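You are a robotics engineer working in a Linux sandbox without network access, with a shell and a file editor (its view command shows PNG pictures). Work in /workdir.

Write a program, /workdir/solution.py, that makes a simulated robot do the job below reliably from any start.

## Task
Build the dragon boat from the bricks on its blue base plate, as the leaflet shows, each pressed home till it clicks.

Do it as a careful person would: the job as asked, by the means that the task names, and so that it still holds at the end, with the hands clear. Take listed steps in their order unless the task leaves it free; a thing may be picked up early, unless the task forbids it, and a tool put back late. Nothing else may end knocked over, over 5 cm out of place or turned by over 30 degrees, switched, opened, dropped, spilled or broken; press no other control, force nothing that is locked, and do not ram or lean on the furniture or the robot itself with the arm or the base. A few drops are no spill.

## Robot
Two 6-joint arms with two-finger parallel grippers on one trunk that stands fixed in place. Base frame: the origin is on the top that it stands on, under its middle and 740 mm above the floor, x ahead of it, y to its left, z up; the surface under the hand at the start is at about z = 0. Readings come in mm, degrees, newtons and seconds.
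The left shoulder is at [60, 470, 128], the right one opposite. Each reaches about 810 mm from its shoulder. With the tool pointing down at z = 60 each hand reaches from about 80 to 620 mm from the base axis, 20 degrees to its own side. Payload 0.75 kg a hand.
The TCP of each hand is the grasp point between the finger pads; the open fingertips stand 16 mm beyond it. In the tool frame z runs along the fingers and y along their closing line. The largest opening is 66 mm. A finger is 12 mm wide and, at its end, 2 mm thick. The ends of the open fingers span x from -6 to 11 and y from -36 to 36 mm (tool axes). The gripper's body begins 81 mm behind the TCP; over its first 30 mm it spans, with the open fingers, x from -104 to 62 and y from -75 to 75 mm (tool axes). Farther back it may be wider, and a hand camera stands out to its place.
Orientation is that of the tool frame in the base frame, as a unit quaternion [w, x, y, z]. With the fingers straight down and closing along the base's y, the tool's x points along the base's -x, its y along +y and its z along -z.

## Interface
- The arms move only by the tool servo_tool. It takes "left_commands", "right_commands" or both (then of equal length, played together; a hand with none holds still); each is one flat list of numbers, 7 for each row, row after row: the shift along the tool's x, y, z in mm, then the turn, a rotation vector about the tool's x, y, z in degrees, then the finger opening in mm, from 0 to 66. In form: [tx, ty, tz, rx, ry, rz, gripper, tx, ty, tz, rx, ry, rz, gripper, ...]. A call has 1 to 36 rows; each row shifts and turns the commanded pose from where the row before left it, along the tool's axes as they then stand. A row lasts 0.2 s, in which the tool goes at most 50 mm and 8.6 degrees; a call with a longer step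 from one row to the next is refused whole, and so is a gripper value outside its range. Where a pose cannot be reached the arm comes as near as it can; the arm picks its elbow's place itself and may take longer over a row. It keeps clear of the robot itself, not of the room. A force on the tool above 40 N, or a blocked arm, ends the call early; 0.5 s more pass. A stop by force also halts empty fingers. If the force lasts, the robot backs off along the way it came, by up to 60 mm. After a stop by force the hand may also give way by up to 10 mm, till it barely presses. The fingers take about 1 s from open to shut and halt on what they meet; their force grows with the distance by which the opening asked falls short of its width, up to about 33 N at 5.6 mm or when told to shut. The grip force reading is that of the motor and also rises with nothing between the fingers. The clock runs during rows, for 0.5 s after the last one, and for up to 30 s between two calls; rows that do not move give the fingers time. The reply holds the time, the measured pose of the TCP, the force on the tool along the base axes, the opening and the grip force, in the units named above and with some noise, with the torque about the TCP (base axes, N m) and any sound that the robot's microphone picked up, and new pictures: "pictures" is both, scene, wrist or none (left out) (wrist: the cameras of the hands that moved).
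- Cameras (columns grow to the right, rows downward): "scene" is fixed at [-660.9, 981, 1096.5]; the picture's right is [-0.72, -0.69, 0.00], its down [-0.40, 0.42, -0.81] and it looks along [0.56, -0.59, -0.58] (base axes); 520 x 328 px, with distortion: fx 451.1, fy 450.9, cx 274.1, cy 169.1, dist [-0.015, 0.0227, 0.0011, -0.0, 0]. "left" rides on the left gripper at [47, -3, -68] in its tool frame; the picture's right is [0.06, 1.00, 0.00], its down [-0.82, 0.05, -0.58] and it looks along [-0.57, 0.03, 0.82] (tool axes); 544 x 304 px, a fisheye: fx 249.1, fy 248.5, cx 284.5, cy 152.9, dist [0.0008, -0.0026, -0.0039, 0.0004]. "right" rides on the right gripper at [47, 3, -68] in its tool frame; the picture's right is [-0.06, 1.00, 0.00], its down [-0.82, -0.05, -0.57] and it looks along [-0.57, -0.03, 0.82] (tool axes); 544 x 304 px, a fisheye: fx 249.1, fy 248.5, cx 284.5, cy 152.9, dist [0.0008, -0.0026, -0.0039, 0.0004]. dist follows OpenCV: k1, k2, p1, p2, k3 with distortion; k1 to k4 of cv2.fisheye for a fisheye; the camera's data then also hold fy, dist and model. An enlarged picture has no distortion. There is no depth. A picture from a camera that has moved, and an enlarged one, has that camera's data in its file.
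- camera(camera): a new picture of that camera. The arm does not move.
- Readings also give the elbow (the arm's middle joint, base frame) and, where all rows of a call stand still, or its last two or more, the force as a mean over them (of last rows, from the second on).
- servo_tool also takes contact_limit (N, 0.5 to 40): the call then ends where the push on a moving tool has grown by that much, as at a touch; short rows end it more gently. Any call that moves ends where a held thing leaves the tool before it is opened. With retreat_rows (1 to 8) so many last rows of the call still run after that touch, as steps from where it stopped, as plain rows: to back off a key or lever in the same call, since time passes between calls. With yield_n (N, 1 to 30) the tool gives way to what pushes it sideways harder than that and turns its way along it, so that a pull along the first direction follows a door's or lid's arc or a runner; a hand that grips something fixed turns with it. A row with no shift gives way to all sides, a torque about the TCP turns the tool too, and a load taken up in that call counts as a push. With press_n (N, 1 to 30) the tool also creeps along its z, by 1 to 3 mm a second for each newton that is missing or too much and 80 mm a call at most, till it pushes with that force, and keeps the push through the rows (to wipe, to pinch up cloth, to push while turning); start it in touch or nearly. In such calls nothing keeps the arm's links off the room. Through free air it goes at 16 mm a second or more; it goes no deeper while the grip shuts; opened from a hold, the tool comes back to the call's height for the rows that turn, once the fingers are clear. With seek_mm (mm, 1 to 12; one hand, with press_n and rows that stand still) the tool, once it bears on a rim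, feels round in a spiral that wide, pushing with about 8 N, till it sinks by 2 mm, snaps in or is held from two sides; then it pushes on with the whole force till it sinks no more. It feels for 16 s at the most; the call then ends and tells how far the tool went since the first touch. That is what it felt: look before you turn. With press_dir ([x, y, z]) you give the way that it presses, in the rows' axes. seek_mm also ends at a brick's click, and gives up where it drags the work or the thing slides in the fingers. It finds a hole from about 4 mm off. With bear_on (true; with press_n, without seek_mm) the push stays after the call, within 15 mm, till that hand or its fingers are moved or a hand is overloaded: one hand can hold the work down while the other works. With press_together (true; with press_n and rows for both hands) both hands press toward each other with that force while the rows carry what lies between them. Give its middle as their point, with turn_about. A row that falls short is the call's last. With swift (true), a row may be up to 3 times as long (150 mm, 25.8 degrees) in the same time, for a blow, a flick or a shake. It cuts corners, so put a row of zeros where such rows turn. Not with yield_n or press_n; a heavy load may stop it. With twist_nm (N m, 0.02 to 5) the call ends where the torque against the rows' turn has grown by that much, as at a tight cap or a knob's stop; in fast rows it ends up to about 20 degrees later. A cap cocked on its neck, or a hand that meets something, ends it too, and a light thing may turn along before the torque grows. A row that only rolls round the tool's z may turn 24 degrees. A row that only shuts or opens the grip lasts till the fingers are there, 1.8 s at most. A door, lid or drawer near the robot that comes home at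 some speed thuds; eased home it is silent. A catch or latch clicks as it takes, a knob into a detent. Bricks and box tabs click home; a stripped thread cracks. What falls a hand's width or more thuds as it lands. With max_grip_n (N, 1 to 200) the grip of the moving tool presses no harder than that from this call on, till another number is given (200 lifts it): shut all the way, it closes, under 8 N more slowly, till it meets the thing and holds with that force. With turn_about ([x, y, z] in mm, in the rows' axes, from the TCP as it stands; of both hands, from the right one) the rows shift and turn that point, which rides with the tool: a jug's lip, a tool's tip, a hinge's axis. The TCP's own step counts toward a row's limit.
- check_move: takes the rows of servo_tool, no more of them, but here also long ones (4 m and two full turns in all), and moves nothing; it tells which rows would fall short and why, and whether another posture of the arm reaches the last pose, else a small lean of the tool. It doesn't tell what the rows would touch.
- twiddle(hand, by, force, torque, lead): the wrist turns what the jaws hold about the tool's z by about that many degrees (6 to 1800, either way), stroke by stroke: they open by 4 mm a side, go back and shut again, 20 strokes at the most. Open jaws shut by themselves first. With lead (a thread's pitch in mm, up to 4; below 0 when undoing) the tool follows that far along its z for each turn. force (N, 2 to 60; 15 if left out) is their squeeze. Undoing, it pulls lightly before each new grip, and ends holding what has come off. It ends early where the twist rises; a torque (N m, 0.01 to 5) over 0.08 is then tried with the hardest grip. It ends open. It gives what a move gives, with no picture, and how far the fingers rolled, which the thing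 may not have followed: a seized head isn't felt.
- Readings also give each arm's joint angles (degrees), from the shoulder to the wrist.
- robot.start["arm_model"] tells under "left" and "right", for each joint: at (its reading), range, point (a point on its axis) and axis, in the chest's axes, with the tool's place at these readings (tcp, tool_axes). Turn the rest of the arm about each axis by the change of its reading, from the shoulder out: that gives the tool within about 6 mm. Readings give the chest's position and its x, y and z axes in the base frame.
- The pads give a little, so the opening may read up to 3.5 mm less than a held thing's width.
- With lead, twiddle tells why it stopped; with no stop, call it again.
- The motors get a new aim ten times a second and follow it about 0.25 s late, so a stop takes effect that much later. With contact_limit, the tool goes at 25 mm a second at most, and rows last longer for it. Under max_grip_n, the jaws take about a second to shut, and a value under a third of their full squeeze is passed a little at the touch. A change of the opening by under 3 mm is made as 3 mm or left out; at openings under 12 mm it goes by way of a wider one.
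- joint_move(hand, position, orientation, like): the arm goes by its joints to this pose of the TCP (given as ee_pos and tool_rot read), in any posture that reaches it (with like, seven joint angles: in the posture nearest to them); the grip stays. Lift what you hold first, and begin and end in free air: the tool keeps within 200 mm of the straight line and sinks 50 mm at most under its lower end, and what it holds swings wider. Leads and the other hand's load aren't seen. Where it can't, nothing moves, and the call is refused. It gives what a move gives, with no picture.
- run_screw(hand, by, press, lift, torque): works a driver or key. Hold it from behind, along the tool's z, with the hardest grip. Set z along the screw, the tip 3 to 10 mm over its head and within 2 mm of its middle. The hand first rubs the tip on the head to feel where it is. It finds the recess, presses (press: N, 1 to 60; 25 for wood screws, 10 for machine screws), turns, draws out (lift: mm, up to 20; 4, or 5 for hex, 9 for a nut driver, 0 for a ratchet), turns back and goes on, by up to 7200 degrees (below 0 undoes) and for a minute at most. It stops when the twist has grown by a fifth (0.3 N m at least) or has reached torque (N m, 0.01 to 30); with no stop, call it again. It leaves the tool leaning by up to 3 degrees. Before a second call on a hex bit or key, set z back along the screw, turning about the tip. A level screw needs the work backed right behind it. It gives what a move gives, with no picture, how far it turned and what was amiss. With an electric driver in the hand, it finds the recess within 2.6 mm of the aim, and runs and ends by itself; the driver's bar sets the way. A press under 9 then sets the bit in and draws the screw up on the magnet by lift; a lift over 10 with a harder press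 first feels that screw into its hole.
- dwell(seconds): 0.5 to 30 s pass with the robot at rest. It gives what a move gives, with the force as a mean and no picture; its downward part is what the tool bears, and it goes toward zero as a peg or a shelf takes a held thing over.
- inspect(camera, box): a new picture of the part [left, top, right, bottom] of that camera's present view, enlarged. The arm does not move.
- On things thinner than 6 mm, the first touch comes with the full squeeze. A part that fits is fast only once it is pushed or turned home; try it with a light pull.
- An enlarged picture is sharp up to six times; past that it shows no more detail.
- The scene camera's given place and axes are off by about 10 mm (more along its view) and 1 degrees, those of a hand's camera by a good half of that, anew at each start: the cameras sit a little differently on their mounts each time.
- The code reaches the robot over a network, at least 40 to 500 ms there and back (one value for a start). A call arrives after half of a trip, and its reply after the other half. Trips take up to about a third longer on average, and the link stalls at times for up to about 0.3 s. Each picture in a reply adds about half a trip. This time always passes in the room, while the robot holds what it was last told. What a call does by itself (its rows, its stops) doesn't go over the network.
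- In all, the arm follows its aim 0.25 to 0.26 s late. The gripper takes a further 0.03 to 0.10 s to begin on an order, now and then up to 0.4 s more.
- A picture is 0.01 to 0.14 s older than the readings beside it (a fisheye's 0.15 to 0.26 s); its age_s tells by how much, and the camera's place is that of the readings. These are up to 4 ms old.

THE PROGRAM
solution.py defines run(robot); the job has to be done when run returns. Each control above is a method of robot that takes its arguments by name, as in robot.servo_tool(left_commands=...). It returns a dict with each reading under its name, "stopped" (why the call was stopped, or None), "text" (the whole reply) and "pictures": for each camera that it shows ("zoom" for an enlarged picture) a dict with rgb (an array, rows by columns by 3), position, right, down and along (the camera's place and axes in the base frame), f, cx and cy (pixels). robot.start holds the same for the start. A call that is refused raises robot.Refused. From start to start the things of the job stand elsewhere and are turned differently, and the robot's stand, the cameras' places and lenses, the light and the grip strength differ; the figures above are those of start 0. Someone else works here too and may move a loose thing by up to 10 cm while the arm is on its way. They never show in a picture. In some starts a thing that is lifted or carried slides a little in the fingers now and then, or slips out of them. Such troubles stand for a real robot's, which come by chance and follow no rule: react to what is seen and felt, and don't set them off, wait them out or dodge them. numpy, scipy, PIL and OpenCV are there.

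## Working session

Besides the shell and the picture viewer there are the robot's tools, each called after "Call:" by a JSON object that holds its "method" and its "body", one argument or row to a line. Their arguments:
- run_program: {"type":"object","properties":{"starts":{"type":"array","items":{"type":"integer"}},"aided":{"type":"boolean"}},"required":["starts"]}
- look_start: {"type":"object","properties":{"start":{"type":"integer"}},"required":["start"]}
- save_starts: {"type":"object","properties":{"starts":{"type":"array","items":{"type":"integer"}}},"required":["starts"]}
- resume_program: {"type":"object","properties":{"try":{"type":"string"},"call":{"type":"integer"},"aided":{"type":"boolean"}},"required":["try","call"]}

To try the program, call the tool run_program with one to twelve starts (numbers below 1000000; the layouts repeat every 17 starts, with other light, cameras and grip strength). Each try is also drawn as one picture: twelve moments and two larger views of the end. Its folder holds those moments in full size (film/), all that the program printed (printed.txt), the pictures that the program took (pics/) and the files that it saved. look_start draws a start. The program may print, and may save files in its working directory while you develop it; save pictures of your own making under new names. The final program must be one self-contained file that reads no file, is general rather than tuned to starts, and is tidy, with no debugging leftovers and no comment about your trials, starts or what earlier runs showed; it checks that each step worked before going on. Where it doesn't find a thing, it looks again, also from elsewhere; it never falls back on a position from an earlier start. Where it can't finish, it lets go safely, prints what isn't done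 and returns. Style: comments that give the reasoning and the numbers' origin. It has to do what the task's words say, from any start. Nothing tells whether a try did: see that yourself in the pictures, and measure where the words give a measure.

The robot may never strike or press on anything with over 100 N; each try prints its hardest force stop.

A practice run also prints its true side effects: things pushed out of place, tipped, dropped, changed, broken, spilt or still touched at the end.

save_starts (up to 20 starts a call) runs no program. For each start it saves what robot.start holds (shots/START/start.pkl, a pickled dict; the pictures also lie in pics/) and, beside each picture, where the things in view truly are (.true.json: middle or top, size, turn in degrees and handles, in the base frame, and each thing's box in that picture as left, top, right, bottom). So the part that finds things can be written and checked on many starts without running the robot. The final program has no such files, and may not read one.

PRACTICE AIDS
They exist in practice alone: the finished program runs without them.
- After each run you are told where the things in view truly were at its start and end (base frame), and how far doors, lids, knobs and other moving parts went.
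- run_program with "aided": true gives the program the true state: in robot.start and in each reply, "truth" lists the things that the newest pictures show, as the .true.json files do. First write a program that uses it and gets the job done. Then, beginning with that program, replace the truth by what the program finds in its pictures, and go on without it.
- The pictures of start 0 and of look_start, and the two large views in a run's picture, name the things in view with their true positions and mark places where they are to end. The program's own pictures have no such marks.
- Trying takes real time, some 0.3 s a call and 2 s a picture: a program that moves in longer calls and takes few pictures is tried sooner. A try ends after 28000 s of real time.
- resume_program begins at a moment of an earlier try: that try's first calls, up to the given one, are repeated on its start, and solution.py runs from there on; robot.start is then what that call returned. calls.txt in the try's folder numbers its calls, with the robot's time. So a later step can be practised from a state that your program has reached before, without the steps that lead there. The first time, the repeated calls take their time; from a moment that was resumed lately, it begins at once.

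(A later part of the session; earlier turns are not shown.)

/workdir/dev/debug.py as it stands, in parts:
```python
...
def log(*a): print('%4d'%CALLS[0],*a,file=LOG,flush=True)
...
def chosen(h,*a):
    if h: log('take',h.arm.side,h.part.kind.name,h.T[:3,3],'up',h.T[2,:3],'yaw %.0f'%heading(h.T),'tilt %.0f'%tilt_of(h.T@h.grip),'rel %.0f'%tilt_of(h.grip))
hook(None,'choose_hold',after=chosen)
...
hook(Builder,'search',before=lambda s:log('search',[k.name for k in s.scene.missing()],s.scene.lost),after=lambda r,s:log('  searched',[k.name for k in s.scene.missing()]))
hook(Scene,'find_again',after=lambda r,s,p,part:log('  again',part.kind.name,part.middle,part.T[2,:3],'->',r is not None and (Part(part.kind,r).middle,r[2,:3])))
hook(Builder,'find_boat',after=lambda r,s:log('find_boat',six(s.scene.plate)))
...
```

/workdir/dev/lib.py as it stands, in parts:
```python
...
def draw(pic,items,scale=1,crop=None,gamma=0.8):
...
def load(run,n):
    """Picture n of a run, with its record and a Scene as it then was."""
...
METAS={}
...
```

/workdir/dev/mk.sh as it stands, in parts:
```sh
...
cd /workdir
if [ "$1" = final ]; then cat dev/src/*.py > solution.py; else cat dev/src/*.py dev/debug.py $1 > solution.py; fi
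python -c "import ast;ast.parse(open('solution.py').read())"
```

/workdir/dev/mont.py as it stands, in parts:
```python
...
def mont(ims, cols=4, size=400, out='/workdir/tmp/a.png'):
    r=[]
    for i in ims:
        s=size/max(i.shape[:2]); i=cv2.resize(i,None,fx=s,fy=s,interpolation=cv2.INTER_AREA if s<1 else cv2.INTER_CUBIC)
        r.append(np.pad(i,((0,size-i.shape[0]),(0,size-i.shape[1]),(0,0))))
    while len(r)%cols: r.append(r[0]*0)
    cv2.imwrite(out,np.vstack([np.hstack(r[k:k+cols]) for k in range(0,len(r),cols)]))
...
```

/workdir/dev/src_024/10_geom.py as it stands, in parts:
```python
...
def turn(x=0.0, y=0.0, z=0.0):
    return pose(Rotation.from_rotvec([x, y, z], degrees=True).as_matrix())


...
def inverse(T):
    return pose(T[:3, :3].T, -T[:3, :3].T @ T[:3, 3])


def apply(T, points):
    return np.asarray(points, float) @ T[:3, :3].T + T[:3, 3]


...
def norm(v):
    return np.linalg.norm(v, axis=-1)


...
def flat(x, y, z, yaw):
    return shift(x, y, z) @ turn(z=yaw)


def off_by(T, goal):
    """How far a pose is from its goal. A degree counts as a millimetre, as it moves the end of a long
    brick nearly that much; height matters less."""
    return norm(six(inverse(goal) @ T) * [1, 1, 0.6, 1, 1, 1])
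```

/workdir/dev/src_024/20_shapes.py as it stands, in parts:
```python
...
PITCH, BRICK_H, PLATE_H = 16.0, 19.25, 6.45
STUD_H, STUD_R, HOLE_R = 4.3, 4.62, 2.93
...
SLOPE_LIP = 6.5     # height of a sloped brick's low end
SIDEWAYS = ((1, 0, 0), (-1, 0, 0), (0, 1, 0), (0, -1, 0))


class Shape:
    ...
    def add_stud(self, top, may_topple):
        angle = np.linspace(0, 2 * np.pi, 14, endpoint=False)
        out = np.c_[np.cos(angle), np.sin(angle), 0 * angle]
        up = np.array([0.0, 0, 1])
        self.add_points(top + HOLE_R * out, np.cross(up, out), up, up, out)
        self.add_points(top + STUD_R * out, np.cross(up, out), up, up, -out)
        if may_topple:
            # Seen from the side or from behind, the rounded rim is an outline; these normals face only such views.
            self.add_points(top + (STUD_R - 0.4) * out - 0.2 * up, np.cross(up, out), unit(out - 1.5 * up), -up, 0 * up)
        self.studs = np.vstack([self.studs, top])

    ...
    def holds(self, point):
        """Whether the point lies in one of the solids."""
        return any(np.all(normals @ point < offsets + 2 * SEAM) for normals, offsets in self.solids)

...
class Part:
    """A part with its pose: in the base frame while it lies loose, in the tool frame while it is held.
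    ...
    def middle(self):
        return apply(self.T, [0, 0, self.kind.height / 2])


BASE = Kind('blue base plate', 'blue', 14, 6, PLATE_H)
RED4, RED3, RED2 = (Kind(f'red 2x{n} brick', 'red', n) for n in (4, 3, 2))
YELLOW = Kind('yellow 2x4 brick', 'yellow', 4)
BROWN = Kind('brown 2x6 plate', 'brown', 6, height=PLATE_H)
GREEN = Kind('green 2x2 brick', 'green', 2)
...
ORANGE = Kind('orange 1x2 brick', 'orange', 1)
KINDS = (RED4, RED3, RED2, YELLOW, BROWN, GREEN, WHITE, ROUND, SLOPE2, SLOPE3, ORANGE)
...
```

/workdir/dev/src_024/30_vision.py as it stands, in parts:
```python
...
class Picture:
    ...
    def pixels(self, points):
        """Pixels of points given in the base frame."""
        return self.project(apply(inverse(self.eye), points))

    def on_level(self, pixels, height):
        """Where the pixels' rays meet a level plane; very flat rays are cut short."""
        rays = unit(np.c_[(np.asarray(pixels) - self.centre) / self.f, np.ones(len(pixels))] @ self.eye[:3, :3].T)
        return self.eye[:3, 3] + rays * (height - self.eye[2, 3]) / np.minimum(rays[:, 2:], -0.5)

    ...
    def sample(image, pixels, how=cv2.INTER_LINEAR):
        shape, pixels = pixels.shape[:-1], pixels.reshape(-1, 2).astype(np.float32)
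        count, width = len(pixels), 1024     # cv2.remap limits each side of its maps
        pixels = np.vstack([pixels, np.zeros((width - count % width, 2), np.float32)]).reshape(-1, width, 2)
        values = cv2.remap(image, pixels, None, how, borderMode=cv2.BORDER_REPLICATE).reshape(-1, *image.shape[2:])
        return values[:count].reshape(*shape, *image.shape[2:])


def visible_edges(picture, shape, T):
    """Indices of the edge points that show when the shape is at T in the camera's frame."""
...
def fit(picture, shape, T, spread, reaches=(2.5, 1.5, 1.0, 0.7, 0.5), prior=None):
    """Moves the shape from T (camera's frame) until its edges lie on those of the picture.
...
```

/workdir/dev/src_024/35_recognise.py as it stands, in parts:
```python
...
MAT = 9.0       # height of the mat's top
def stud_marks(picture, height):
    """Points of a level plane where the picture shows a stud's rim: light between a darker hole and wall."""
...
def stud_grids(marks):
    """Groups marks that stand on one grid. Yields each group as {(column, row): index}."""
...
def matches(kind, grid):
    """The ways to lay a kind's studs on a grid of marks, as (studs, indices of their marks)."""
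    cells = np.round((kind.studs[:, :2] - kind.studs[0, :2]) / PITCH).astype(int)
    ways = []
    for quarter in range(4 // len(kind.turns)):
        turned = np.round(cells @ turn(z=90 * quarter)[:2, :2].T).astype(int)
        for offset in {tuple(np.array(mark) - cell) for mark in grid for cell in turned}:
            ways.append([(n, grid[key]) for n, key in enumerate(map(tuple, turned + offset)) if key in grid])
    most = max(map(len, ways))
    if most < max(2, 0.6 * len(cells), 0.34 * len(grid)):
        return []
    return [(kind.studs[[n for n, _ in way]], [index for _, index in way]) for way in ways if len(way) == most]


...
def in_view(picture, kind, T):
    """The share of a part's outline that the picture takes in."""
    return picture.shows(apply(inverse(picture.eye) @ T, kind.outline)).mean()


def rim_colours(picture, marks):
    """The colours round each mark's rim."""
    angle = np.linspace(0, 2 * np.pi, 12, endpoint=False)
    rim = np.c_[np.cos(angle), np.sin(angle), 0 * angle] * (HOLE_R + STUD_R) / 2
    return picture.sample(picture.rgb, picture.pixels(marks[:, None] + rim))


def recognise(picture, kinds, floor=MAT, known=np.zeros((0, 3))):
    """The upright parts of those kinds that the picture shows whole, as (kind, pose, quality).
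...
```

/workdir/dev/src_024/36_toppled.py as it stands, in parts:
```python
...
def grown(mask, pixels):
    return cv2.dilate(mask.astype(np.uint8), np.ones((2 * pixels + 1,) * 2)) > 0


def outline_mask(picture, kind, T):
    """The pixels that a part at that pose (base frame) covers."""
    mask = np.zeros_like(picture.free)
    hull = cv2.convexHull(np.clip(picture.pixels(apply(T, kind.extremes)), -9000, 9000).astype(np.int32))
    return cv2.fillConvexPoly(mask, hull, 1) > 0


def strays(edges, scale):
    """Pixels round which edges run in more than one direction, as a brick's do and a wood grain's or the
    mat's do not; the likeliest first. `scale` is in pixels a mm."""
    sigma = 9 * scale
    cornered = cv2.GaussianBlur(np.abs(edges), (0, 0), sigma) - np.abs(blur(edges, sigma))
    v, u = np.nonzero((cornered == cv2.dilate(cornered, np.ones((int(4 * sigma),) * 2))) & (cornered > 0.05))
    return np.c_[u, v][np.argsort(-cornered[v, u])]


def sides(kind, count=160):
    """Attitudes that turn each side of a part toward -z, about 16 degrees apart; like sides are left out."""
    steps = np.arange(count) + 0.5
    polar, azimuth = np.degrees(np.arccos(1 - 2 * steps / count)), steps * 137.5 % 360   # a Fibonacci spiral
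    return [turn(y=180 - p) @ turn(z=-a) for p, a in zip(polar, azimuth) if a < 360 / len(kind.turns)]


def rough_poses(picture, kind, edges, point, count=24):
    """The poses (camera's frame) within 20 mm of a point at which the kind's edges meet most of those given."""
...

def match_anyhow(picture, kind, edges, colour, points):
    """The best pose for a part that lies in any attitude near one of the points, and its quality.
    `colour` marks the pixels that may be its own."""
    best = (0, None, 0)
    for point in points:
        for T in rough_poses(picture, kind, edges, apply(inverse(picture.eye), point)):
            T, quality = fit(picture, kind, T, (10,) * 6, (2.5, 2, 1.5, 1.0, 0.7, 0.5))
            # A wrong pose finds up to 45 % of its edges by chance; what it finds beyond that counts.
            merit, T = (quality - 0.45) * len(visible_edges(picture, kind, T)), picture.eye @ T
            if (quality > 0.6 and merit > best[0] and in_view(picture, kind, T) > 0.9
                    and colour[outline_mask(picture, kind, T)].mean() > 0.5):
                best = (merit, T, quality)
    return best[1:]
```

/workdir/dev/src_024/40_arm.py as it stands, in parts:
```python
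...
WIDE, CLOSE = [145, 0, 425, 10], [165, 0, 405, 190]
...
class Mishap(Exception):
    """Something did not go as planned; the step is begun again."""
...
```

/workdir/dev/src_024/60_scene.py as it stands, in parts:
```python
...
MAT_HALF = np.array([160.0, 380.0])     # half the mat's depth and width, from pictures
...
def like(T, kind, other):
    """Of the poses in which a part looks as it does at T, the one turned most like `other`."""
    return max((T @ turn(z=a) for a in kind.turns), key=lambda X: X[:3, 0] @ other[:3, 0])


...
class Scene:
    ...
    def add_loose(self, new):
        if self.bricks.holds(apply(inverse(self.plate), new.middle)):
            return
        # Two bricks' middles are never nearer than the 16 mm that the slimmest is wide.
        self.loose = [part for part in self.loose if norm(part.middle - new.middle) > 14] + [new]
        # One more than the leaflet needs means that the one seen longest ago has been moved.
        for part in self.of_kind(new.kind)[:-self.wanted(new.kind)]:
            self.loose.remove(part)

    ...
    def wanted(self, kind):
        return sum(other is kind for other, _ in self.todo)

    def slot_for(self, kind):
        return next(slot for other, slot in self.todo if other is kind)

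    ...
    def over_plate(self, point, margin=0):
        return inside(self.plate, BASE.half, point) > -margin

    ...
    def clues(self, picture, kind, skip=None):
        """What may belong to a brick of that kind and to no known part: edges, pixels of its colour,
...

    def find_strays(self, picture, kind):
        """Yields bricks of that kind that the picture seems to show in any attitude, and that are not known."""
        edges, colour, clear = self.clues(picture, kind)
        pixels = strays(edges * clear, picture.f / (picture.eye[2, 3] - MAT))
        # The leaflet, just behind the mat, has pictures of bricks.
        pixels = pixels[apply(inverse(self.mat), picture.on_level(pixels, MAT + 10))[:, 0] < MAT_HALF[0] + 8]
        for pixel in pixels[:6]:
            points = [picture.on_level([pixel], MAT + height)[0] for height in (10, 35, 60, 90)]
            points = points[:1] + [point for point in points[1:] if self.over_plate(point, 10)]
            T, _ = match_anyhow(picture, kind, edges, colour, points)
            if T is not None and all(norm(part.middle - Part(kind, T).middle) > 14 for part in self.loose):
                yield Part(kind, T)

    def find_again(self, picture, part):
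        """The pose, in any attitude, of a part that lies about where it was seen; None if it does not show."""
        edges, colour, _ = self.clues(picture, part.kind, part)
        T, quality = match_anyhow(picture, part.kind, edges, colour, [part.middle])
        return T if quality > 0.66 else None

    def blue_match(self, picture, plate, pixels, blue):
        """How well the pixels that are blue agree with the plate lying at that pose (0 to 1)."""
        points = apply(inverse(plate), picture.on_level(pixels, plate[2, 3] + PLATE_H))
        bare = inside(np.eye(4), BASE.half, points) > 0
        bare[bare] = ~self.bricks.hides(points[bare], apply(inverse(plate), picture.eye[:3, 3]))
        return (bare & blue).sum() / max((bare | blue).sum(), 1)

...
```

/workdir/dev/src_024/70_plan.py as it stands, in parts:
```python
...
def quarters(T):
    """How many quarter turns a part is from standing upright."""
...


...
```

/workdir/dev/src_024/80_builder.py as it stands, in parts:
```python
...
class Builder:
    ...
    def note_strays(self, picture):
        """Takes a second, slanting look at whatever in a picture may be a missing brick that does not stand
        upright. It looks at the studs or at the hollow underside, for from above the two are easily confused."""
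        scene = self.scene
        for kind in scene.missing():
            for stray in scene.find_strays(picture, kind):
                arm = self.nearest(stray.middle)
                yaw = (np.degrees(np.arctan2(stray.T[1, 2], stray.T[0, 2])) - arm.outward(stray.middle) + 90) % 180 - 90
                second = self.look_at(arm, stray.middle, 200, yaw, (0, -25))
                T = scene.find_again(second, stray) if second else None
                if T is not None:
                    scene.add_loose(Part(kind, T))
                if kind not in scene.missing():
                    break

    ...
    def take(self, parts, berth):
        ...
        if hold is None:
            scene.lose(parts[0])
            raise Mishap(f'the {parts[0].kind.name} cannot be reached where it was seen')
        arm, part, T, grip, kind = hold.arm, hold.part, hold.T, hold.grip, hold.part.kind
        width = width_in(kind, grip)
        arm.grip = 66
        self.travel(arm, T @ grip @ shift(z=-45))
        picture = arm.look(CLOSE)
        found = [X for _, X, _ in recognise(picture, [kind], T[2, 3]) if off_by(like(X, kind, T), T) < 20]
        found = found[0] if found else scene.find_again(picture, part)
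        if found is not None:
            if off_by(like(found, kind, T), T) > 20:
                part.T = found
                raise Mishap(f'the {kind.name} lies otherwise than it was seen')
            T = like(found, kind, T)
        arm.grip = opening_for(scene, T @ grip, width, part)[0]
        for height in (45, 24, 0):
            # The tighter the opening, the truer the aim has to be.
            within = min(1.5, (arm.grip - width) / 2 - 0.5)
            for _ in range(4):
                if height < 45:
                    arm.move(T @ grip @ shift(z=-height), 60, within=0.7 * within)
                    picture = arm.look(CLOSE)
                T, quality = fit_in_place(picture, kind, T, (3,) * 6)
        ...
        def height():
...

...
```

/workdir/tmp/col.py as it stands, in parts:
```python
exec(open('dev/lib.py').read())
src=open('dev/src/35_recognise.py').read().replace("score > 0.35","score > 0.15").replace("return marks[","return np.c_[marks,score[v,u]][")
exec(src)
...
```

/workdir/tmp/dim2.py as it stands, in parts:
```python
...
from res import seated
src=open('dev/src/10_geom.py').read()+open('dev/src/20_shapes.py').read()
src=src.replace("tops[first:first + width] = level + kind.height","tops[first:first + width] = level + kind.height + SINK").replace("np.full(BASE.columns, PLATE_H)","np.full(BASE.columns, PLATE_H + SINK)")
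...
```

```bash
cd /workdir && cat tmp/t6.py; cat dev/show.py; python dev/show.py 3 400 024_start41:87,91,98,105,803,810; grep -n "again\|take\|!!" runs/024_start41/log.txt | head -40
```

```text
exec(open('/workdir/dev/lib.py').read())
ims=[]
for run,n in [('024_start41',k) for k in (91,98,796,810)]:
    p,m,sc=load(run,n)
    part=[q for q in sc.loose if quarters(q.T)][0]; k=part.kind
    for flip in (0,1):
        T=part.T@(shift(z=k.height)@turn(x=180) if flip else np.eye(4))
        T,q=fit_in_place(p,k,T,(10,)*6,reaches=(2.5,2,1.5,1,.7,.5))
        E=inverse(p.eye)@T; idx=visible_edges(p,k,E)
        print(run,n,flip,'studs to',T[:3,2],'q %.2f'%q,len(idx),'merit %.1f'%((q-.45)*len(idx)),'stud pts',(k.points[idx,2]>k.height+.1).sum())
        ims.append(draw(p,[(k,E)],3,crop=50))
for i,im in enumerate(ims): cv2.imwrite('tmp/i%d.png'%i,im)
# show.py cols size run:n,n ...
import sys; sys.path.insert(0,'/workdir/dev')
from lib import *
mont([show(a.split(':')[0],int(n)) for a in sys.argv[3:] for n in a.split(':')[1].split(',')],int(sys.argv[1]),int(sys.argv[2]))
3:  87   again orange 1x2 brick [ 145.3 -288.2   11.8] [ 1.   0.1 -0. ] -> (array([ 145.6, -284.6,    8.5]), array([-1.,  0., -0.]))
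5:  87 take right orange 1x2 brick [ 155.2 -285.6    8.8] up [-1.  0. -0.] yaw -20 tilt 38 rel -53
6:  91   again orange 1x2 brick [ 145.6 -284.6    8.5] [-1.  0. -0.] -> (array([ 145. , -284. ,    8.7]), array([-1.,  0., -0.]))
7:  91   !! take the orange 1x2 brick lies otherwise than it was seen
9:  95 take right orange 1x2 brick [ 135.4 -283.     8.7] up [-1.  0. -0.] yaw 149 tilt 30 rel -60
10:  98   again orange 1x2 brick [ 145.  -284.     8.7] [-1.  0. -0.] -> (array([ 144.8, -285.2,    8.6]), array([-1.,  0.,  0.]))
11:  98   !! take the orange 1x2 brick lies otherwise than it was seen
13: 101 take right orange 1x2 brick [ 154.4 -286.1    8.4] up [-1.  0.  0.] yaw 176 tilt 38 rel -51
14: 105   again orange 1x2 brick [ 144.8 -285.2    8.6] [-1.  0.  0.] -> (array([ 144.8, -284.3,    8.9]), array([ 1.,  0., -0.]))
15: 105   !! take the orange 1x2 brick lies otherwise than it was seen
17: 109 take left red 2x4 brick [313.  199.2  10.9] up [-0. -0.  1.] yaw 89 tilt -0 rel -0
28: 140 take right red 2x2 brick [ 311.5 -220.9    8.6] up [-0.  0.  1.] yaw 40 tilt 0 rel -0
41: 171 take left red 2x4 brick [158.8 183.5   8.4] up [-0.3 -0.   1. ] yaw 174 tilt -15 rel -0
56: 217 take left yellow 2x4 brick [348.5  48.   10. ] up [-0. -0.  1.] yaw 167 tilt -1 rel -0
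66: 240 take right yellow 2x4 brick [ 386.4 -183.3   10.5] up [ 0. -0.  1.] yaw -145 tilt 1 rel -0
81: 279 take right yellow 2x4 brick [ 317.1 -302.7    9.5] up [-0. -0.  1.] yaw 129 tilt -0 rel -0
94: 313 take right brown 2x6 plate [ 179.7 -204.3    9.5] up [0. 0. 1.] yaw 126 tilt -0 rel -0
107: 345 take right brown 2x6 plate [374.4 -89.8   8.8] up [0. 0. 1.] yaw 90 tilt -0 rel -0
133: 430 take left green 2x2 brick [194.7 240.7   9. ] up [0.  0.1 1. ] yaw 93 tilt 0 rel -0
168: 483 take left white 2x2 brick [247.  206.7  10.2] up [-0. -0.  1.] yaw 120 tilt -0 rel -0
179: 510 take left white 2x2 brick [440.2 188.3  13.2] up [0. 0. 1.] yaw -108 tilt -0 rel -0
192: 545 take right green 2x2 brick [433.4  48.8  11.1] up [0. 0. 1.] yaw 125 tilt -15 rel -15
196: 568 take right green 2x2 brick [315.3 -19.1   9.9] up [0. 0. 1.] yaw -150 tilt 0 rel -0
210: 600 take left green 2x2 slope [371.5 349.2  10.4] up [ 0. -0.  1.] yaw -138 tilt 0 rel -0
221: 631 take left beige round brick [370.4 153.7  10.9] up [-0.  0.  1.] yaw 92 tilt -1 rel -0
232: 667 take right beige round brick [443.9  -6.3  11.5] up [ 0. -0.  1.] yaw 2 tilt -15 rel -15
236: 693 take right beige round brick [303.3 -20.2   9.7] up [-0. -0.  1.] yaw -0 tilt 0 rel -0
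246: 721 take left green 2x2 brick [458.6 135.2  11.6] up [0. 0. 1.] yaw 78 tilt 0 rel -0
247: 724   again green 2x2 brick [458.6 135.1  21.2] [0. 0. 1.] -> False
248: 724   !! take the green 2x2 brick is not where it was seen
252: 732 take right green 2x2 brick [369.  131.4  10.5] up [-0. -0.  1.] yaw 79 tilt -30 rel -30
256: 759 take right green 2x2 brick [305.   -8.8   9.2] up [ 0. -0.  1.] yaw -180 tilt 0 rel -0
270: 793 take right orange 1x2 brick [ 135.3 -283.2    8.9] up [ 1.  0. -0.] yaw 67 tilt 38 rel -52
271: 796   again orange 1x2 brick [ 144.8 -284.3    8.9] [ 1.  0. -0.] -> (array([ 144.3, -285.2,    8. ]), array([-1. ,  0. ,  0.1]))
272: 796   !! take the orange 1x2 brick lies otherwise than it was seen
274: 800 take right orange 1x2 brick [ 153.9 -286.1    7.3] up [-1.   0.   0.1] yaw -175 tilt 38 rel -48
275: 803   again orange 1x2 brick [ 144.3 -285.2    8. ] [-1.   0.   0.1] -> (array([ 144.7, -284.1,    8.9]), array([1., 0., 0.]))
276: 803   !! take the orange 1x2 brick lies otherwise than it was seen
278: 807 take right orange 1x2 brick [ 135.1 -283.1    8.9] up [1. 0. 0.] yaw 101 tilt 38 rel -52
279: 810   again orange 1x2 brick [ 144.7 -284.1    8.9] [1. 0. 0.] -> (array([ 144.4, -285.1,    8.1]), array([ 1. , -0. ,  0.1]))
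```

View /workdir/tmp/a.png

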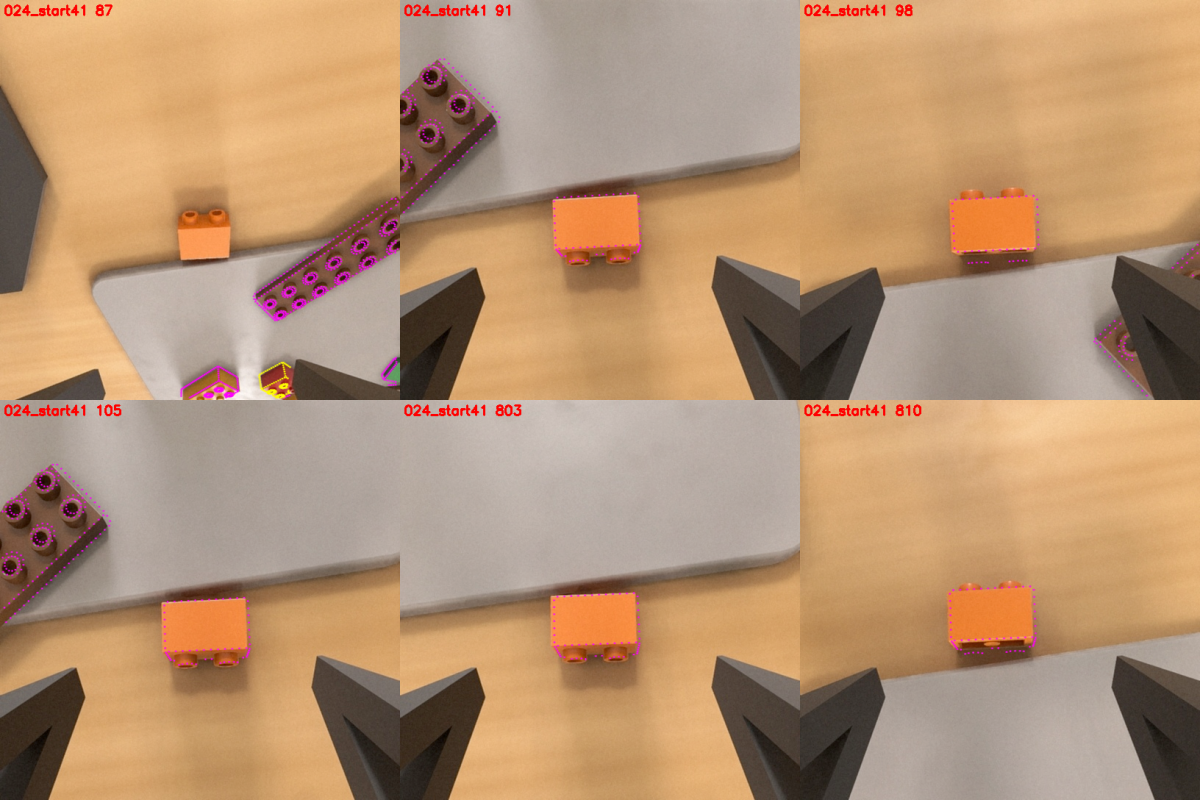

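```bash
cd /workdir && python - <<'E'
import re
p='dev/src/36_toppled.py'; s=open(p).read()
a=s.index('def outline_mask'); b=s.index('def strays')
s=s[:a]+'''def outline_mask(picture, kind, T):
    """The pixels that a part at that pose (base frame) covers."""
    mask = np.zeros_like(picture.free)
    stud = np.vstack([RING * STUD_R, RING * STUD_R - [0, 0, STUD_H]])
    for points in (kind.corners, *(top + stud for top in kind.studs)):
        hull = cv2.convexHull(np.clip(picture.pixels(apply(T, points)), -9000, 9000).round().astype(np.int32))
        cv2.fillConvexPoly(mask, hull, 1)
    return mask > 0


def likeness(picture, mask, scale):
    """How much more (-1 to 1) each pixel's tint is like that within the mask than like any found round it,
    beyond a stud's height. `scale` is in pixels a mm."""
    rgb = picture.levels[..., :3] - 30
    tint = rgb / rgb.sum(2, keepdims=True)
    around = tint[grown(mask, int(9 * scale)) & ~grown(mask, int(6 * scale))]
    own = norm(tint - np.median(tint[mask], 0))
    other = np.min([norm(tint - sample) for sample in around[::len(around) // 40 + 1]], 0)
    return (other - own) / (other + own + 0.03) * picture.free


'''+s[b:]
a=s.index('def match_anyhow')
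s=s[:a]+'''def match_anyhow(picture, kind, edges, colour, points):
    """The best pose for a part that lies in any attitude near one of the points, and its quality.
    `colour` marks the pixels that may be its own."""
    found = []
    for point in points:
        for T in rough_poses(picture, kind, edges, apply(inverse(picture.eye), point)):
            T, quality = fit(picture, kind, T, (10,) * 6, (2.5, 2, 1.5, 1.0, 0.7, 0.5))
            # A wrong pose finds up to 45 % of its edges by chance; what it finds beyond that counts.
            merit, scale = (quality - 0.45) * len(visible_edges(picture, kind, T)), picture.f / T[2, 3]
            T = picture.eye @ T
            if quality > 0.6 and in_view(picture, kind, T) > 0.9:
                mask = outline_mask(picture, kind, T)
                if colour[mask].mean() > 0.5:
                    found.append((merit, T, quality, mask, scale))
    if not found:
        return None, 0
    # Edges alone hardly tell at which end the studs are; the outline of the colour does.
    *_, mask, scale = max(found, key=lambda entry: entry[0])
    own = likeness(picture, mask, scale)
    if DBG: [print('   ',e[1][:3,2],'merit %.1f q %.2f area %.0f'%(e[0],e[2],own[e[3]].sum()/scale**2)) for e in sorted(found,key=lambda e:-e[0])[:DBG]]
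    return max(found, key=lambda entry: entry[0] + 0.15 * own[entry[3]].sum() / scale ** 2)[1:3]
'''
open(p,'w').write(s)
p='dev/src/20_shapes.py'; s=open(p).read()
s=s.replace('''SIDEWAYS = ((1, 0, 0), (-1, 0, 0), (0, 1, 0), (0, -1, 0))
''','''SIDEWAYS = ((1, 0, 0), (-1, 0, 0), (0, 1, 0), (0, -1, 0))
RING = np.array([turn(z=angle)[:3, 0] for angle in np.arange(14) * 360 / 14])     # points round a unit circle
''')
s=s.replace('''        angle = np.linspace(0, 2 * np.pi, 14, endpoint=False)
        out = np.c_[np.cos(angle), np.sin(angle), 0 * angle]
        up = np.array([0.0, 0, 1])
''','''        out, up = RING, np.array([0.0, 0, 1])
''')
open(p,'w').write(s)
p='dev/src/35_recognise.py'; s=open(p).read()
s=s.replace('''    angle = np.linspace(0, 2 * np.pi, 12, endpoint=False)
    rim = np.c_[np.cos(angle), np.sin(angle), 0 * angle] * (HOLE_R + STUD_R) / 2
    return picture.sample(picture.rgb, picture.pixels(marks[:, None] + rim))
''','''    return picture.sample(picture.rgb, picture.pixels(marks[:, None] + RING * (HOLE_R + STUD_R) / 2))
''')
open(p,'w').write(s)
E
cat > tmp/t7.py <<'E'
exec(open('/workdir/dev/lib.py').read())
DBG=8
for run,n in [('024_start41',k) for k in (87,91,98,105,796,803,810)]+[('021_start24',94)]:
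    p,m,sc=load(run,n)
    L=[q for q in sc.loose if quarters(q.T)]
    part=L[0] if L else Part(ORANGE,flat(145,-285,0,0))
    t=time.time(); T=sc.find_again(p,part)
    print(run,n,'=>',T[:3,2],Part(ORANGE,T).middle,'%.1f s'%(time.time()-t))
E
python tmp/t7.py
```

```text
    [-0.99  0.1  -0.02] merit 44.6 q 0.84 area 439
    [-0.99  0.1  -0.02] merit 44.6 q 0.84 area 439
    [-0.99  0.11 -0.02] merit 44.6 q 0.84 area 439
    [-0.99  0.1  -0.02] merit 44.6 q 0.84 area 439
    [ 0.99 -0.1  -0.08] merit 28.5 q 0.85 area 440
    [ 0.99 -0.1   0.02] merit 22.1 q 0.74 area 418
    [ 0.99 -0.1   0.02] merit 22.1 q 0.74 area 420
    [ 0.13 -0.91 -0.41] merit 20.1 q 0.77 area 353
024_start41 87 => [-0.99  0.11 -0.02] [ 145.6  -284.61    8.54] 0.8 s
    [ 0.99 -0.11 -0.  ] merit 24.0 q 0.74 area 493
    [-0.99  0.1   0.  ] merit 21.2 q 0.78 area 523
    [ 0.99 -0.1   0.01] merit 20.9 q 0.70 area 492
    [-0.99  0.11  0.  ] merit 20.6 q 0.78 area 526
    [ 0.8  -0.03  0.59] merit 20.0 q 0.77 area 340
    [-0.99  0.11  0.  ] merit 19.9 q 0.77 area 526
    [-0.99  0.11  0.  ] merit 19.9 q 0.77 area 526
    [-1.   0.1  0. ] merit 19.7 q 0.76 area 525
024_start41 91 => [-0.99  0.1   0.  ] [ 144.94 -284.04    8.83] 0.8 s
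    [-0.99  0.11  0.04] merit 32.2 q 0.94 area 532
    [-0.99  0.11 -0.02] merit 23.7 q 0.76 area 524
    [-0.99  0.1   0.02] merit 23.6 q 0.81 area 527
    [-0.99  0.1   0.01] merit 21.1 q 0.77 area 526
    [ 0.94 -0.13 -0.31] merit 19.4 q 0.74 area 493
    [ 0.9  -0.11 -0.42] merit 19.3 q 0.66 area 499
    [ 0.99 -0.09 -0.04] merit 18.5 q 0.82 area 469
    [ 0.9  -0.12 -0.42] merit 17.0 q 0.64 area 499
024_start41 98 => [-0.99  0.11  0.04] [ 144.56 -285.21    7.68] 0.8 s
    [ 0.99 -0.11 -0.01] merit 27.2 q 0.77 area 471
    [ 0.99 -0.11 -0.01] merit 25.7 q 0.76 area 471
    [-0.99  0.12  0.01] merit 25.3 q 0.85 area 500
    [-0.99  0.11  0.01] merit 24.5 q 0.84 area 500
    [-0.99  0.12  0.02] merit 24.1 q 0.84 area 503
    [-0.99  0.11  0.01] merit 23.6 q 0.82 area 501
    [ 0.99 -0.08 -0.15] merit 22.6 q 0.75 area 489
    [ 0.79 -0.03  0.61] merit 19.3 q 0.76 area 305
024_start41 105 => [-0.99  0.12  0.01] [ 144.67 -284.36    9.18] 0.8 s
    [-0.99  0.1   0.07] merit 33.0 q 0.82 area 544
    [-0.99  0.1  -0.03] merit 31.9 q 0.85 area 534
    [-0.99  0.1   0.06] merit 29.0 q 0.77 area 541
    [ 0.92 -0.12 -0.36] merit 22.0 q 0.78 area 504
    [-0.99  0.08  0.09] merit 21.2 q 0.69 area 536
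    [ 0.99 -0.1  -0.12] merit 20.1 q 0.76 area 504
    [ 0.96 -0.1  -0.26] merit 18.6 q 0.72 area 510
    [-0.04  0.05 -1.  ] merit 16.3 q 0.71 area 496
024_start41 796 => [-0.99  0.1   0.07] [ 144.43 -285.09    8.25] 0.8 s
    [ 0.99 -0.11  0.01] merit 27.7 q 0.78 area 487
    [-0.99  0.11  0.  ] merit 27.0 q 0.89 area 519
    [-0.99  0.11  0.  ] merit 27.0 q 0.89 area 519
    [-0.99  0.11  0.01] merit 26.2 q 0.87 area 519
    [ 0.99 -0.1  -0.14] merit 25.2 q 0.78 area 506
    [-0.99  0.1   0.  ] merit 24.5 q 0.84 area 520
    [-0.99  0.13  0.01] merit 22.9 q 0.82 area 516
    [ 0.97 -0.16 -0.18] merit 20.0 q 0.73 area 486
024_start41 803 => [-0.99  0.11  0.  ] [ 144.6  -284.2     8.97] 0.8 s
    [-0.99  0.11  0.08] merit 32.3 q 0.81 area 517
    [-0.99  0.1   0.07] merit 31.4 q 0.80 area 517
    [-0.99  0.11  0.08] merit 31.3 q 0.80 area 517
    [-0.99  0.1  -0.03] merit 30.6 q 0.83 area 507
    [-0.99  0.1   0.08] merit 25.5 q 0.73 area 517
    [ 0.93 -0.11 -0.34] merit 18.9 q 0.74 area 480
    [ 0.99 -0.1  -0.12] merit 16.3 q 0.71 area 471
    [-0.04  0.07 -1.  ] merit 15.9 q 0.71 area 478
024_start41 810 => [-0.99  0.11  0.08] [ 144.35 -285.      7.87] 0.8 s
    [ 0.99 -0.1   0.  ] merit 28.2 q 0.79 area 559
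    [-0.99  0.11  0.  ] merit 27.7 q 0.89 area 585
    [ 0.99 -0.1   0.  ] merit 27.5 q 0.78 area 559
    [ 0.99 -0.11  0.  ] merit 26.6 q 0.77 area 560
    [-0.99  0.11  0.  ] merit 26.0 q 0.86 area 585
    [-0.99  0.11  0.  ] merit 26.0 q 0.86 area 585
    [-0.99  0.11  0.  ] merit 25.9 q 0.86 area 585
    [-0.99  0.11  0.  ] merit 25.5 q 0.85 area 586
021_start24 94 => [-0.99  0.11  0.  ] [ 144.76 -283.49    8.36] 0.8 s
```

```bash
cd /workdir && python - <<'E'
p='dev/src/36_toppled.py'; s=open(p).read()
import re
s=re.sub(r"    if DBG:.*\n","",s).replace('0.15 * own','0.25 * own')
open(p,'w').write(s)
E
grep -n "again\|take\|!!\|search\|survey\|carry\|BUILT" runs/024_start31/log.txt | head -30; python dev/show.py 2 500 024_start31:123,135
```

```text
3:  91   again red 2x4 brick [ 303.5 -144.5    8.6] [ 0.9 -0.2  0.5] -> False
4:  93   again red 2x4 brick [ 310.4 -148.4   15.7] [ 0.7  0.2 -0.7] -> False
5:  93 survey 19 missing ['red 2x4 brick']
6:  93 take left red 2x4 brick [440.5  44.1   8.8] up [ 0. -0.  1.] yaw -129 tilt -0 rel -0
17: 120   BUILT 1 [ 0.   0.   0.1  0.1 -0.  -0. ] fast 1 t347 0.94
18: 120 take left red 2x2 brick [148.1 187.6   5. ] up [-0.  -0.4  0.9] yaw 98 tilt -0 rel -0
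19: 123   again red 2x2 brick [144.7 187.2  13.9] [-0.  -0.4  0.9] -> (array([143.5, 203.8,  14. ]), array([0.1, 0.4, 0.9]))
24: 151   !! watch the boat is not where it was seen
28: 165 search ['red 2x2 brick'] None
29: 182   searched []
30: 182 take right red 2x2 brick [ 307.6 -150.9    7.1] up [-0.  0.  1.] yaw 92 tilt 0 rel -0
43: 215   BUILT 2 [-0.4  0.   0.5  0.1  0.7  0. ] fast 2 t575 0.81
44: 215 take right red 2x4 brick [290.5  18.3  12.9] up [ 0.2 -0.   1. ] yaw 149 tilt 9 rel -0
57: 250   BUILT 3 [ 0.2  0.   0.3 -0.1 -0.3  0.1] fast 3 t649 0.93
58: 250 take left yellow 2x4 brick [293.8 162.4   9.6] up [0. 0. 1.] yaw 128 tilt 0 rel -0
69: 278   BUILT 4 [ 0.   0.   0.   0.2  0.1 -0. ] fast 4 t711 0.91
70: 278 take right yellow 2x4 brick [ 240.4 -308.8    7.8] up [ 0. -0.  1.] yaw 14 tilt -0 rel -0
81: 312   BUILT 5 [-0.1 -0.   0.2 -0.2  0.2  0. ] fast 5 t784 0.90
82: 312 take right yellow 2x4 brick [ 311.5 -220.9    7.4] up [0. 0. 1.] yaw -93 tilt 0 rel -0
93: 349   BUILT 6 [ 0.2  0.   0.3 -0.2 -0.4  0. ] fast 6 t861 0.92
94: 349 take right brown 2x6 plate [ 157.9 -185.7    9.1] up [-0.  0.  1.] yaw 159 tilt 0 rel -0
111: 386   BUILT 7 [-0.1  0.   0.1  0.1  0.1  0.2] fast 7 t940 0.95
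112: 386 take right brown 2x6 plate [370.5 -88.1   7.3] up [0. 0. 1.] yaw 90 tilt -0 rel -0
121: 413   BUILT 8 [-0.1 -0.1  0.  -0.2 -0.   0. ] fast 8 t996 0.95
122: 413 take left green 2x2 brick [365.4 345.1   9.7] up [0. 0. 1.] yaw 169 tilt 1 rel -0
132: 443   BUILT 9 [-0.2  0.  -0.2 -0.1  0.1  0.1] fast 9 t1062 0.94
133: 443 take left white 2x2 brick [371.4 210.7  10.3] up [0. 0. 1.] yaw 179 tilt 0 rel -0
144: 474   BUILT 10 [-0.1  0.   0.2 -0.  -0.   0.1] fast 10 t1128 0.89
145: 474 take left white 2x2 brick [441.  273.7   9.2] up [-0.  0.  1.] yaw 113 tilt -0 rel -0
154: 505   BUILT 11 [-0.  -0.   0.1 -0.1  0.4  0.1] fast 11 t1196 0.90
```

View /workdir/tmp/a.png

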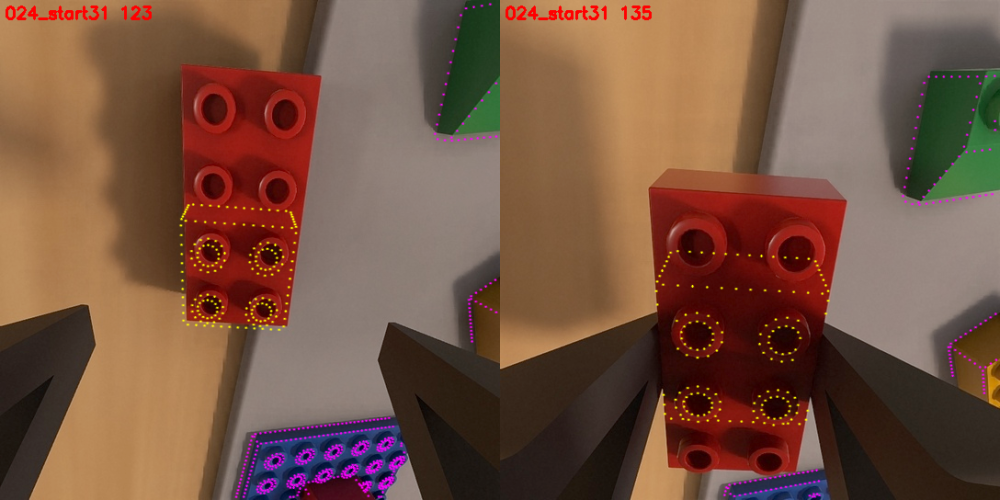

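```bash
cd /workdir && cat tmp/m.py; ls runs/024_start31/ | head -60 | tr '\n' ' '; ls runs | tr '\n' ' ' | cut -c1-1500
```

```text
import sys; sys.path.insert(0,'/workdir/dev')
from lib import *
def load(f):
    d=pickle.load(open(f,'rb')); pics=[]
    for e in d[1]:
        p=Picture(dict(rgb=e['rgb'],f=e['f'],cx=e['cx'],cy=e['cy'],right=e['eye'][:3,0],down=e['eye'][:3,1],along=e['eye'][:3,2],position=e['eye'][:3,3])); p.free=e['free']; pics.append(p)
    return d[0],pics
def mosaic(pics,step=2):
    X,Y=np.mgrid[600:0:-step,560:-560:-step]; P=np.dstack([X,Y,0*X+MAT]).astype(float); acc=[]
    for p in pics:
        q=apply(inverse(p.eye),P); v=p.sample(p.rgb,p.project(q)).astype(float); v[~p.shows(q)]=np.nan; acc.append(v)
    return np.nan_to_num(np.nanmedian(acc,0)).astype(np.uint8)
if __name__=='__main__':
    import warnings; warnings.simplefilter('ignore')
    ims=[mosaic(load(f'/workdir/runs/016_start{s}/log.pkl')[1])[...,::-1] for s in range(9)]
    cv2.imwrite('/workdir/tmp/a.png',np.vstack([np.hstack(ims[k:k+3]) for k in (0,3,6)]))
calls.txt film film.png log.txt meta.pkl p0005.jpg p0006.jpg p0009.jpg p0010.jpg p0014.jpg p0016.jpg p0018.jpg p0020.jpg p0022.jpg p0024.jpg p0026.jpg p0029.jpg p0032.jpg p0035.jpg p0041.jpg p0043.jpg p0045.jpg p0047.jpg p0049.jpg p0051.jpg p0053.jpg p0056.jpg p0059.jpg p0061.jpg p0064.jpg p0066.jpg p0068.jpg p0071.jpg p0073.jpg p0077.jpg p0079.jpg p0081.jpg p0083.jpg p0086.jpg p0088.jpg p0091.jpg p0093.jpg p0097.jpg p0102.jpg p0104.jpg p0107.jpg p0109.jpg p0111.jpg p0113.jpg p0120.jpg p0123.jpg p0130.jpg p0132.jpg p0135.jpg p0140.jpg p0142.jpg p0151.jpg p0157.jpg p0161.jpg p0165.jpg 002_start2 003_start2 004_start7 005_start0 005_start2 005_start7 006_start7 007_start1 007_start11 007_start4 007_start7 007_start8 007_start9 008_start0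 008_start10 008_start12 008_start13 008_start14 008_start15 008_start16 008_start2 008_start3 008_start5 008_start6 009_start0 010_start0 010_start7 011_start0 012_start0 013_start0 014_start0 015_start0 016_start0 016_start1 016_start2 016_start3 016_start4 016_start5 016_start6 016_start7 016_start8 017_start11 017_start16 017_start5 017_start7 017_start9 018_start0 019_start0 019_start2 019_start3 019_start5 020_start0 020_start10 020_start2 020_start3 020_start5 020_start6 021_start18 021_start21 021_start24 021_start25 021_start26 021_start28 021_start29 021_start33 023_start21 023_start25 024_start21 024_start30 024_start31 024_start33 024_start35 024_start41 024_start42 024_start43 024_start45 024_start46 
```

```bash
cd /workdir && cat > tmp/t8.py <<'E'
exec(open('/workdir/dev/lib.py').read())
run='024_start31'; ims=[]
for n in (64,66,68,71,73,77,79,81,83,86,88,123):
    p,m,sc=load(run,n)
    px=p.pixels(np.array([[145,200,25.]]))[0]
    if not (20<px[0]<524 and 20<px[1]<524): continue
    mk=stud_marks(p,MAT+BRICK_H+STUD_H); mk=mk[norm(mk[:,:2]-[145,200])<45]
    r=[(k.name,T[:3,3],round(q,2)) for k,T,q in recognise(p,[RED2,RED3,RED4]) if norm(T[:2,3]-[145,200])<45]
    print(n,len(mk),[len(g) for g in stud_grids(mk)],r)
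    im=draw(p,[],1)
    for u in p.pixels(mk): cv2.circle(im,tuple(u.round().astype(int)),2,(0,255,255),-1)
    x,y=px.astype(int); im=np.pad(im,((130,130),(130,130),(0,0)))[y:y+260,x:x+260]; ims.append(im)
mont(ims,4,300)
E
python tmp/t8.py
```

```text
86 4 [4] [('red 2x2 brick', array([148.12, 187.57,   4.87]), 0.68)]
123 8 [8] [('red 2x4 brick', array([146.2 , 205.28,   5.78]), 0.96)]
```

View /workdir/tmp/a.png

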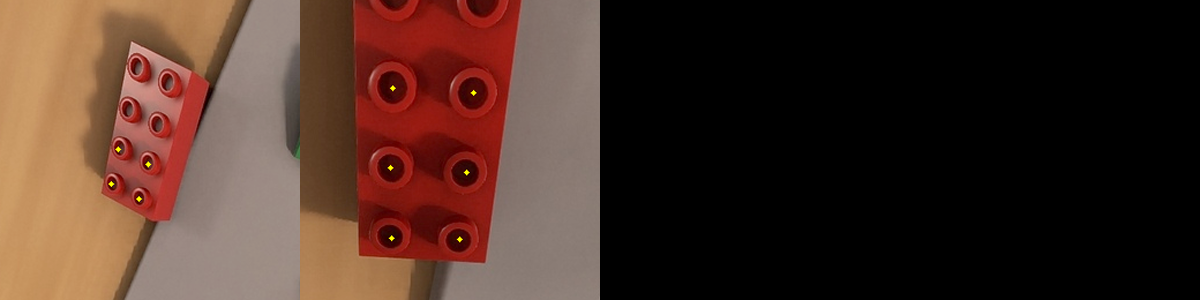

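```bash
cd /workdir && cat > tmp/ed.py <<'E'
def sub(name,*pairs):
    import glob
    p=glob.glob('/workdir/dev/src/%s*'%name)[0] if name[0].isdigit() else '/workdir/'+name
    s=open(p).read()
    for a,b in zip(pairs[::2],pairs[1::2]):
        assert s.count(a)==1,(name,s.count(a),a)
        s=s.replace(a,b)
    open(p,'w').write(s)
def between(name,a,b,new):
    import glob
    p=glob.glob('/workdir/dev/src/%s*'%name)[0] if name[0].isdigit() else '/workdir/'+name
    s=open(p).read(); assert s.count(a)==1,(name,s.count(a),a)
    i=s.index(a); j=len(s) if b is None else s.index(b,i)
    open(p,'w').write(s[:i]+new+s[j:])
E
cp tmp/ed.py dev/ed.py; python - <<'E'
exec(open('/workdir/dev/ed.py').read())
sub('20','''        return apply(self.T, [0, 0, self.kind.height / 2])
''','''        return apply(self.T, [0, 0, self.kind.height / 2])

    def clashes(self, other):
        """Whether the two take up the same room, and so are one brick. The slimmest is 16 mm wide."""
        return norm(self.middle - other.middle) < 14 or any(
            a.kind.holds(apply(inverse(a.T), b.middle)) for a, b in ((self, other), (other, self)))
''')
sub('35','if most < max(2, 0.6 * len(cells), 0.34 * len(grid)):','if most < max(2, len(cells) / 2, len(grid) / 3 + 0.1):    # glare may hide half of the studs')
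between('36','def match_anyhow',None,'''def match_anyhow(picture, kinds, edges, colour, points):
    """The likeliest part of those kinds that lies in any attitude near one of the points, and its quality.
    `colour` marks the pixels that may be its own."""
    found = []
    for kind, point in itertools.product(kinds, points):
        for T in rough_poses(picture, kind, edges, apply(inverse(picture.eye), point)):
            T, quality = fit(picture, kind, T, (10,) * 6, (2.5, 2, 1.5, 1.0, 0.7, 0.5))
            # A wrong pose finds up to 45 % of its edges by chance; what it finds beyond that counts.
            merit, scale = (quality - 0.45) * len(visible_edges(picture, kind, T)), picture.f / T[2, 3]
            part = Part(kind, picture.eye @ T)
            if quality > 0.6 and in_view(picture, kind, part.T) > 0.9:
                mask = outline_mask(picture, kind, part.T)
                if colour[mask].mean() > 0.5:
                    found.append((merit, part, quality, mask, scale))
    if not found:
        return None, 0
    # Edges alone hardly tell at which end the studs are; the area of its colour that a pose takes in does.
    *_, mask, scale = max(found, key=lambda entry: entry[0])
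    own = likeness(picture, mask, scale)
    return max(found, key=lambda entry: entry[0] + 0.25 * own[entry[3]].sum() / scale ** 2)[1:3]
''')
sub('60','''        # Two bricks' middles are never nearer than the 16 mm that the slimmest is wide.
        self.loose = [part for part in self.loose if norm(part.middle - new.middle) > 14] + [new]
''','''        self.loose = [part for part in self.loose if not part.clashes(new)] + [new]
''',
'''    def slot_for(self, kind):''','''    def alike(self, kind):
        """The kinds of the same colour that are still wanted."""
        return [other for other in KINDS if other.colour == kind.colour and self.wanted(other)]

    def slot_for(self, kind):''')
between('60','    def find_strays','    def blue_match','''    def find_strays(self, picture, kind):
        """Yields bricks of that kind's colour that the picture seems to show in any attitude, and that are not known."""
        edges, colour, clear = self.clues(picture, kind)
        pixels = strays(edges * clear, picture.f / (picture.eye[2, 3] - MAT))
        # The leaflet, just behind the mat, has pictures of bricks.
        pixels = pixels[apply(inverse(self.mat), picture.on_level(pixels, MAT + 10))[:, 0] < MAT_HALF[0] + 8]
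        for pixel in pixels[:6]:
            points = [picture.on_level([pixel], MAT + height)[0] for height in (10, 35, 60, 90)]
            points = points[:1] + [point for point in points[1:] if self.over_plate(point, 10)]
            stray, _ = match_anyhow(picture, self.alike(kind), edges, colour, points)
            if stray and not any(map(stray.clashes, self.loose)):
                yield stray

    def find_again(self, picture, part):
        """What lies about where a part was seen, in any attitude and of any kind of its colour; None if nothing."""
        kinds = self.alike(part.kind)
        for kind, T, quality in recognise(picture, kinds, part.T[2, 3], apply(self.plate, self.boat.studs)):
            if quality > 0.7 and part.clashes(Part(kind, T)):
                return Part(kind, T)
        edges, colour, _ = self.clues(picture, part.kind, part)
        found, quality = match_anyhow(picture, kinds, edges, colour, [part.middle])
        return found if quality > 0.66 else None

''')
sub('80','''                T = scene.find_again(second, stray) if second else None
                if T is not None:
                    scene.add_loose(Part(kind, T))
''','''                found = second and scene.find_again(second, stray)
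                if found:
                    scene.add_loose(found)
''','''        found = [X for _, X, _ in recognise(picture, [kind], T[2, 3]) if off_by(like(X, kind, T), T) < 20]
        found = found[0] if found else scene.find_again(picture, part)
        if found is not None:
            if off_by(like(found, kind, T), T) > 20:
                part.T = found
                raise Mishap(f'the {kind.name} lies otherwise than it was seen')
            T = like(found, kind, T)
''','''        found = scene.find_again(picture, part)
        if found:
            if found.kind is not kind or off_by(like(found.T, kind, T), T) > 20:
                scene.loose.remove(part)
                scene.add_loose(found)
                raise Mishap(f'the {kind.name} looks otherwise from close by')
            T = like(found.T, kind, T)
''')
sub('dev/debug.py',"part.T[2,:3],'->',r is not None and (Part(part.kind,r).middle,r[2,:3])))","part.T[:3,2],'->',r and (r.kind.name,r.middle,r.T[:3,2])) if not r or r.kind is not part.kind or off_by(like(r.T,r.kind,part.T),part.T)>10 or quarters(r.T) else 0)",
"'up',h.T[2,:3]","'studs',h.T[:3,2]")
E
python tmp/t8.py
cat > tmp/t9.py <<'E'
# regression: every first CLOSE picture of a take, and the surveys, of run 024
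exec(open('/workdir/dev/lib.py').read())
import re
for run in sys.argv[1:]:
    L=open('/workdir/runs/%s/log.txt'%run).read().split('\n'); load(run,5); ns=sorted(METAS[run])
    for l in L:
        m=re.match(r' *(\d+) take (\w+) (.*?) \[(.*?)\]',l)
        if not m: continue
        n=min(k for k in ns if k>int(m[1])); p,me,sc=load(run,n); pos=np.array(m[4].split(),float)
        part=min(sc.loose,key=lambda q:norm(q.T[:3,3]-pos))
        t=time.time(); r=sc.find_again(p,part); t=time.time()-t
        if not r or r.kind is not part.kind or off_by(like(r.T,r.kind,part.T),part.T)>12 or t>0.6: print(run,n,part.kind.name,'->',r and (r.kind.name,round(off_by(like(r.T,r.kind,part.T),part.T))),'%.1f s'%t)
E
python tmp/t9.py 024_start{21,30,31,33,35} > tmp/o1 & python tmp/t9.py 024_start{41,42,43,45,46} > tmp/o2; wait; cat tmp/o1 tmp/o2
```

```text
86 4 [4] [('red 2x4 brick', array([146.1 , 203.7 ,   5.73]), 0.7)]
123 8 [8] [('red 2x4 brick', array([146.2 , 205.28,   5.78]), 0.96)]
024_start21 520 green 2x2 slope -> None 9.2 s
024_start30 529 beige round brick -> None 1.2 s
024_start31 123 red 2x2 brick -> ('red 2x4 brick', 18) 0.2 s
024_start33 643 green 2x2 slope -> ('green 2x2 slope', 179) 0.1 s
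024_start33 653 green 2x2 slope -> ('green 2x2 slope', 1) 4.7 s
024_start33 795 green 2x2 brick -> ('green 2x2 brick', 3) 4.3 s
024_start41 91 orange 1x2 brick -> ('orange 1x2 brick', 2) 2.2 s
024_start41 98 orange 1x2 brick -> ('orange 1x2 brick', 180) 5.7 s
024_start41 105 orange 1x2 brick -> ('orange 1x2 brick', 2) 2.2 s
024_start41 724 green 2x2 brick -> None 3.0 s
024_start41 796 orange 1x2 brick -> ('orange 1x2 brick', 180) 1.2 s
024_start41 803 orange 1x2 brick -> ('orange 1x2 brick', 4) 1.3 s
024_start41 810 orange 1x2 brick -> ('orange 1x2 brick', 180) 2.4 s
024_start43 465 white 2x2 brick -> None 1.1 s
024_start46 217 yellow 2x4 brick -> None 1.1 s
```

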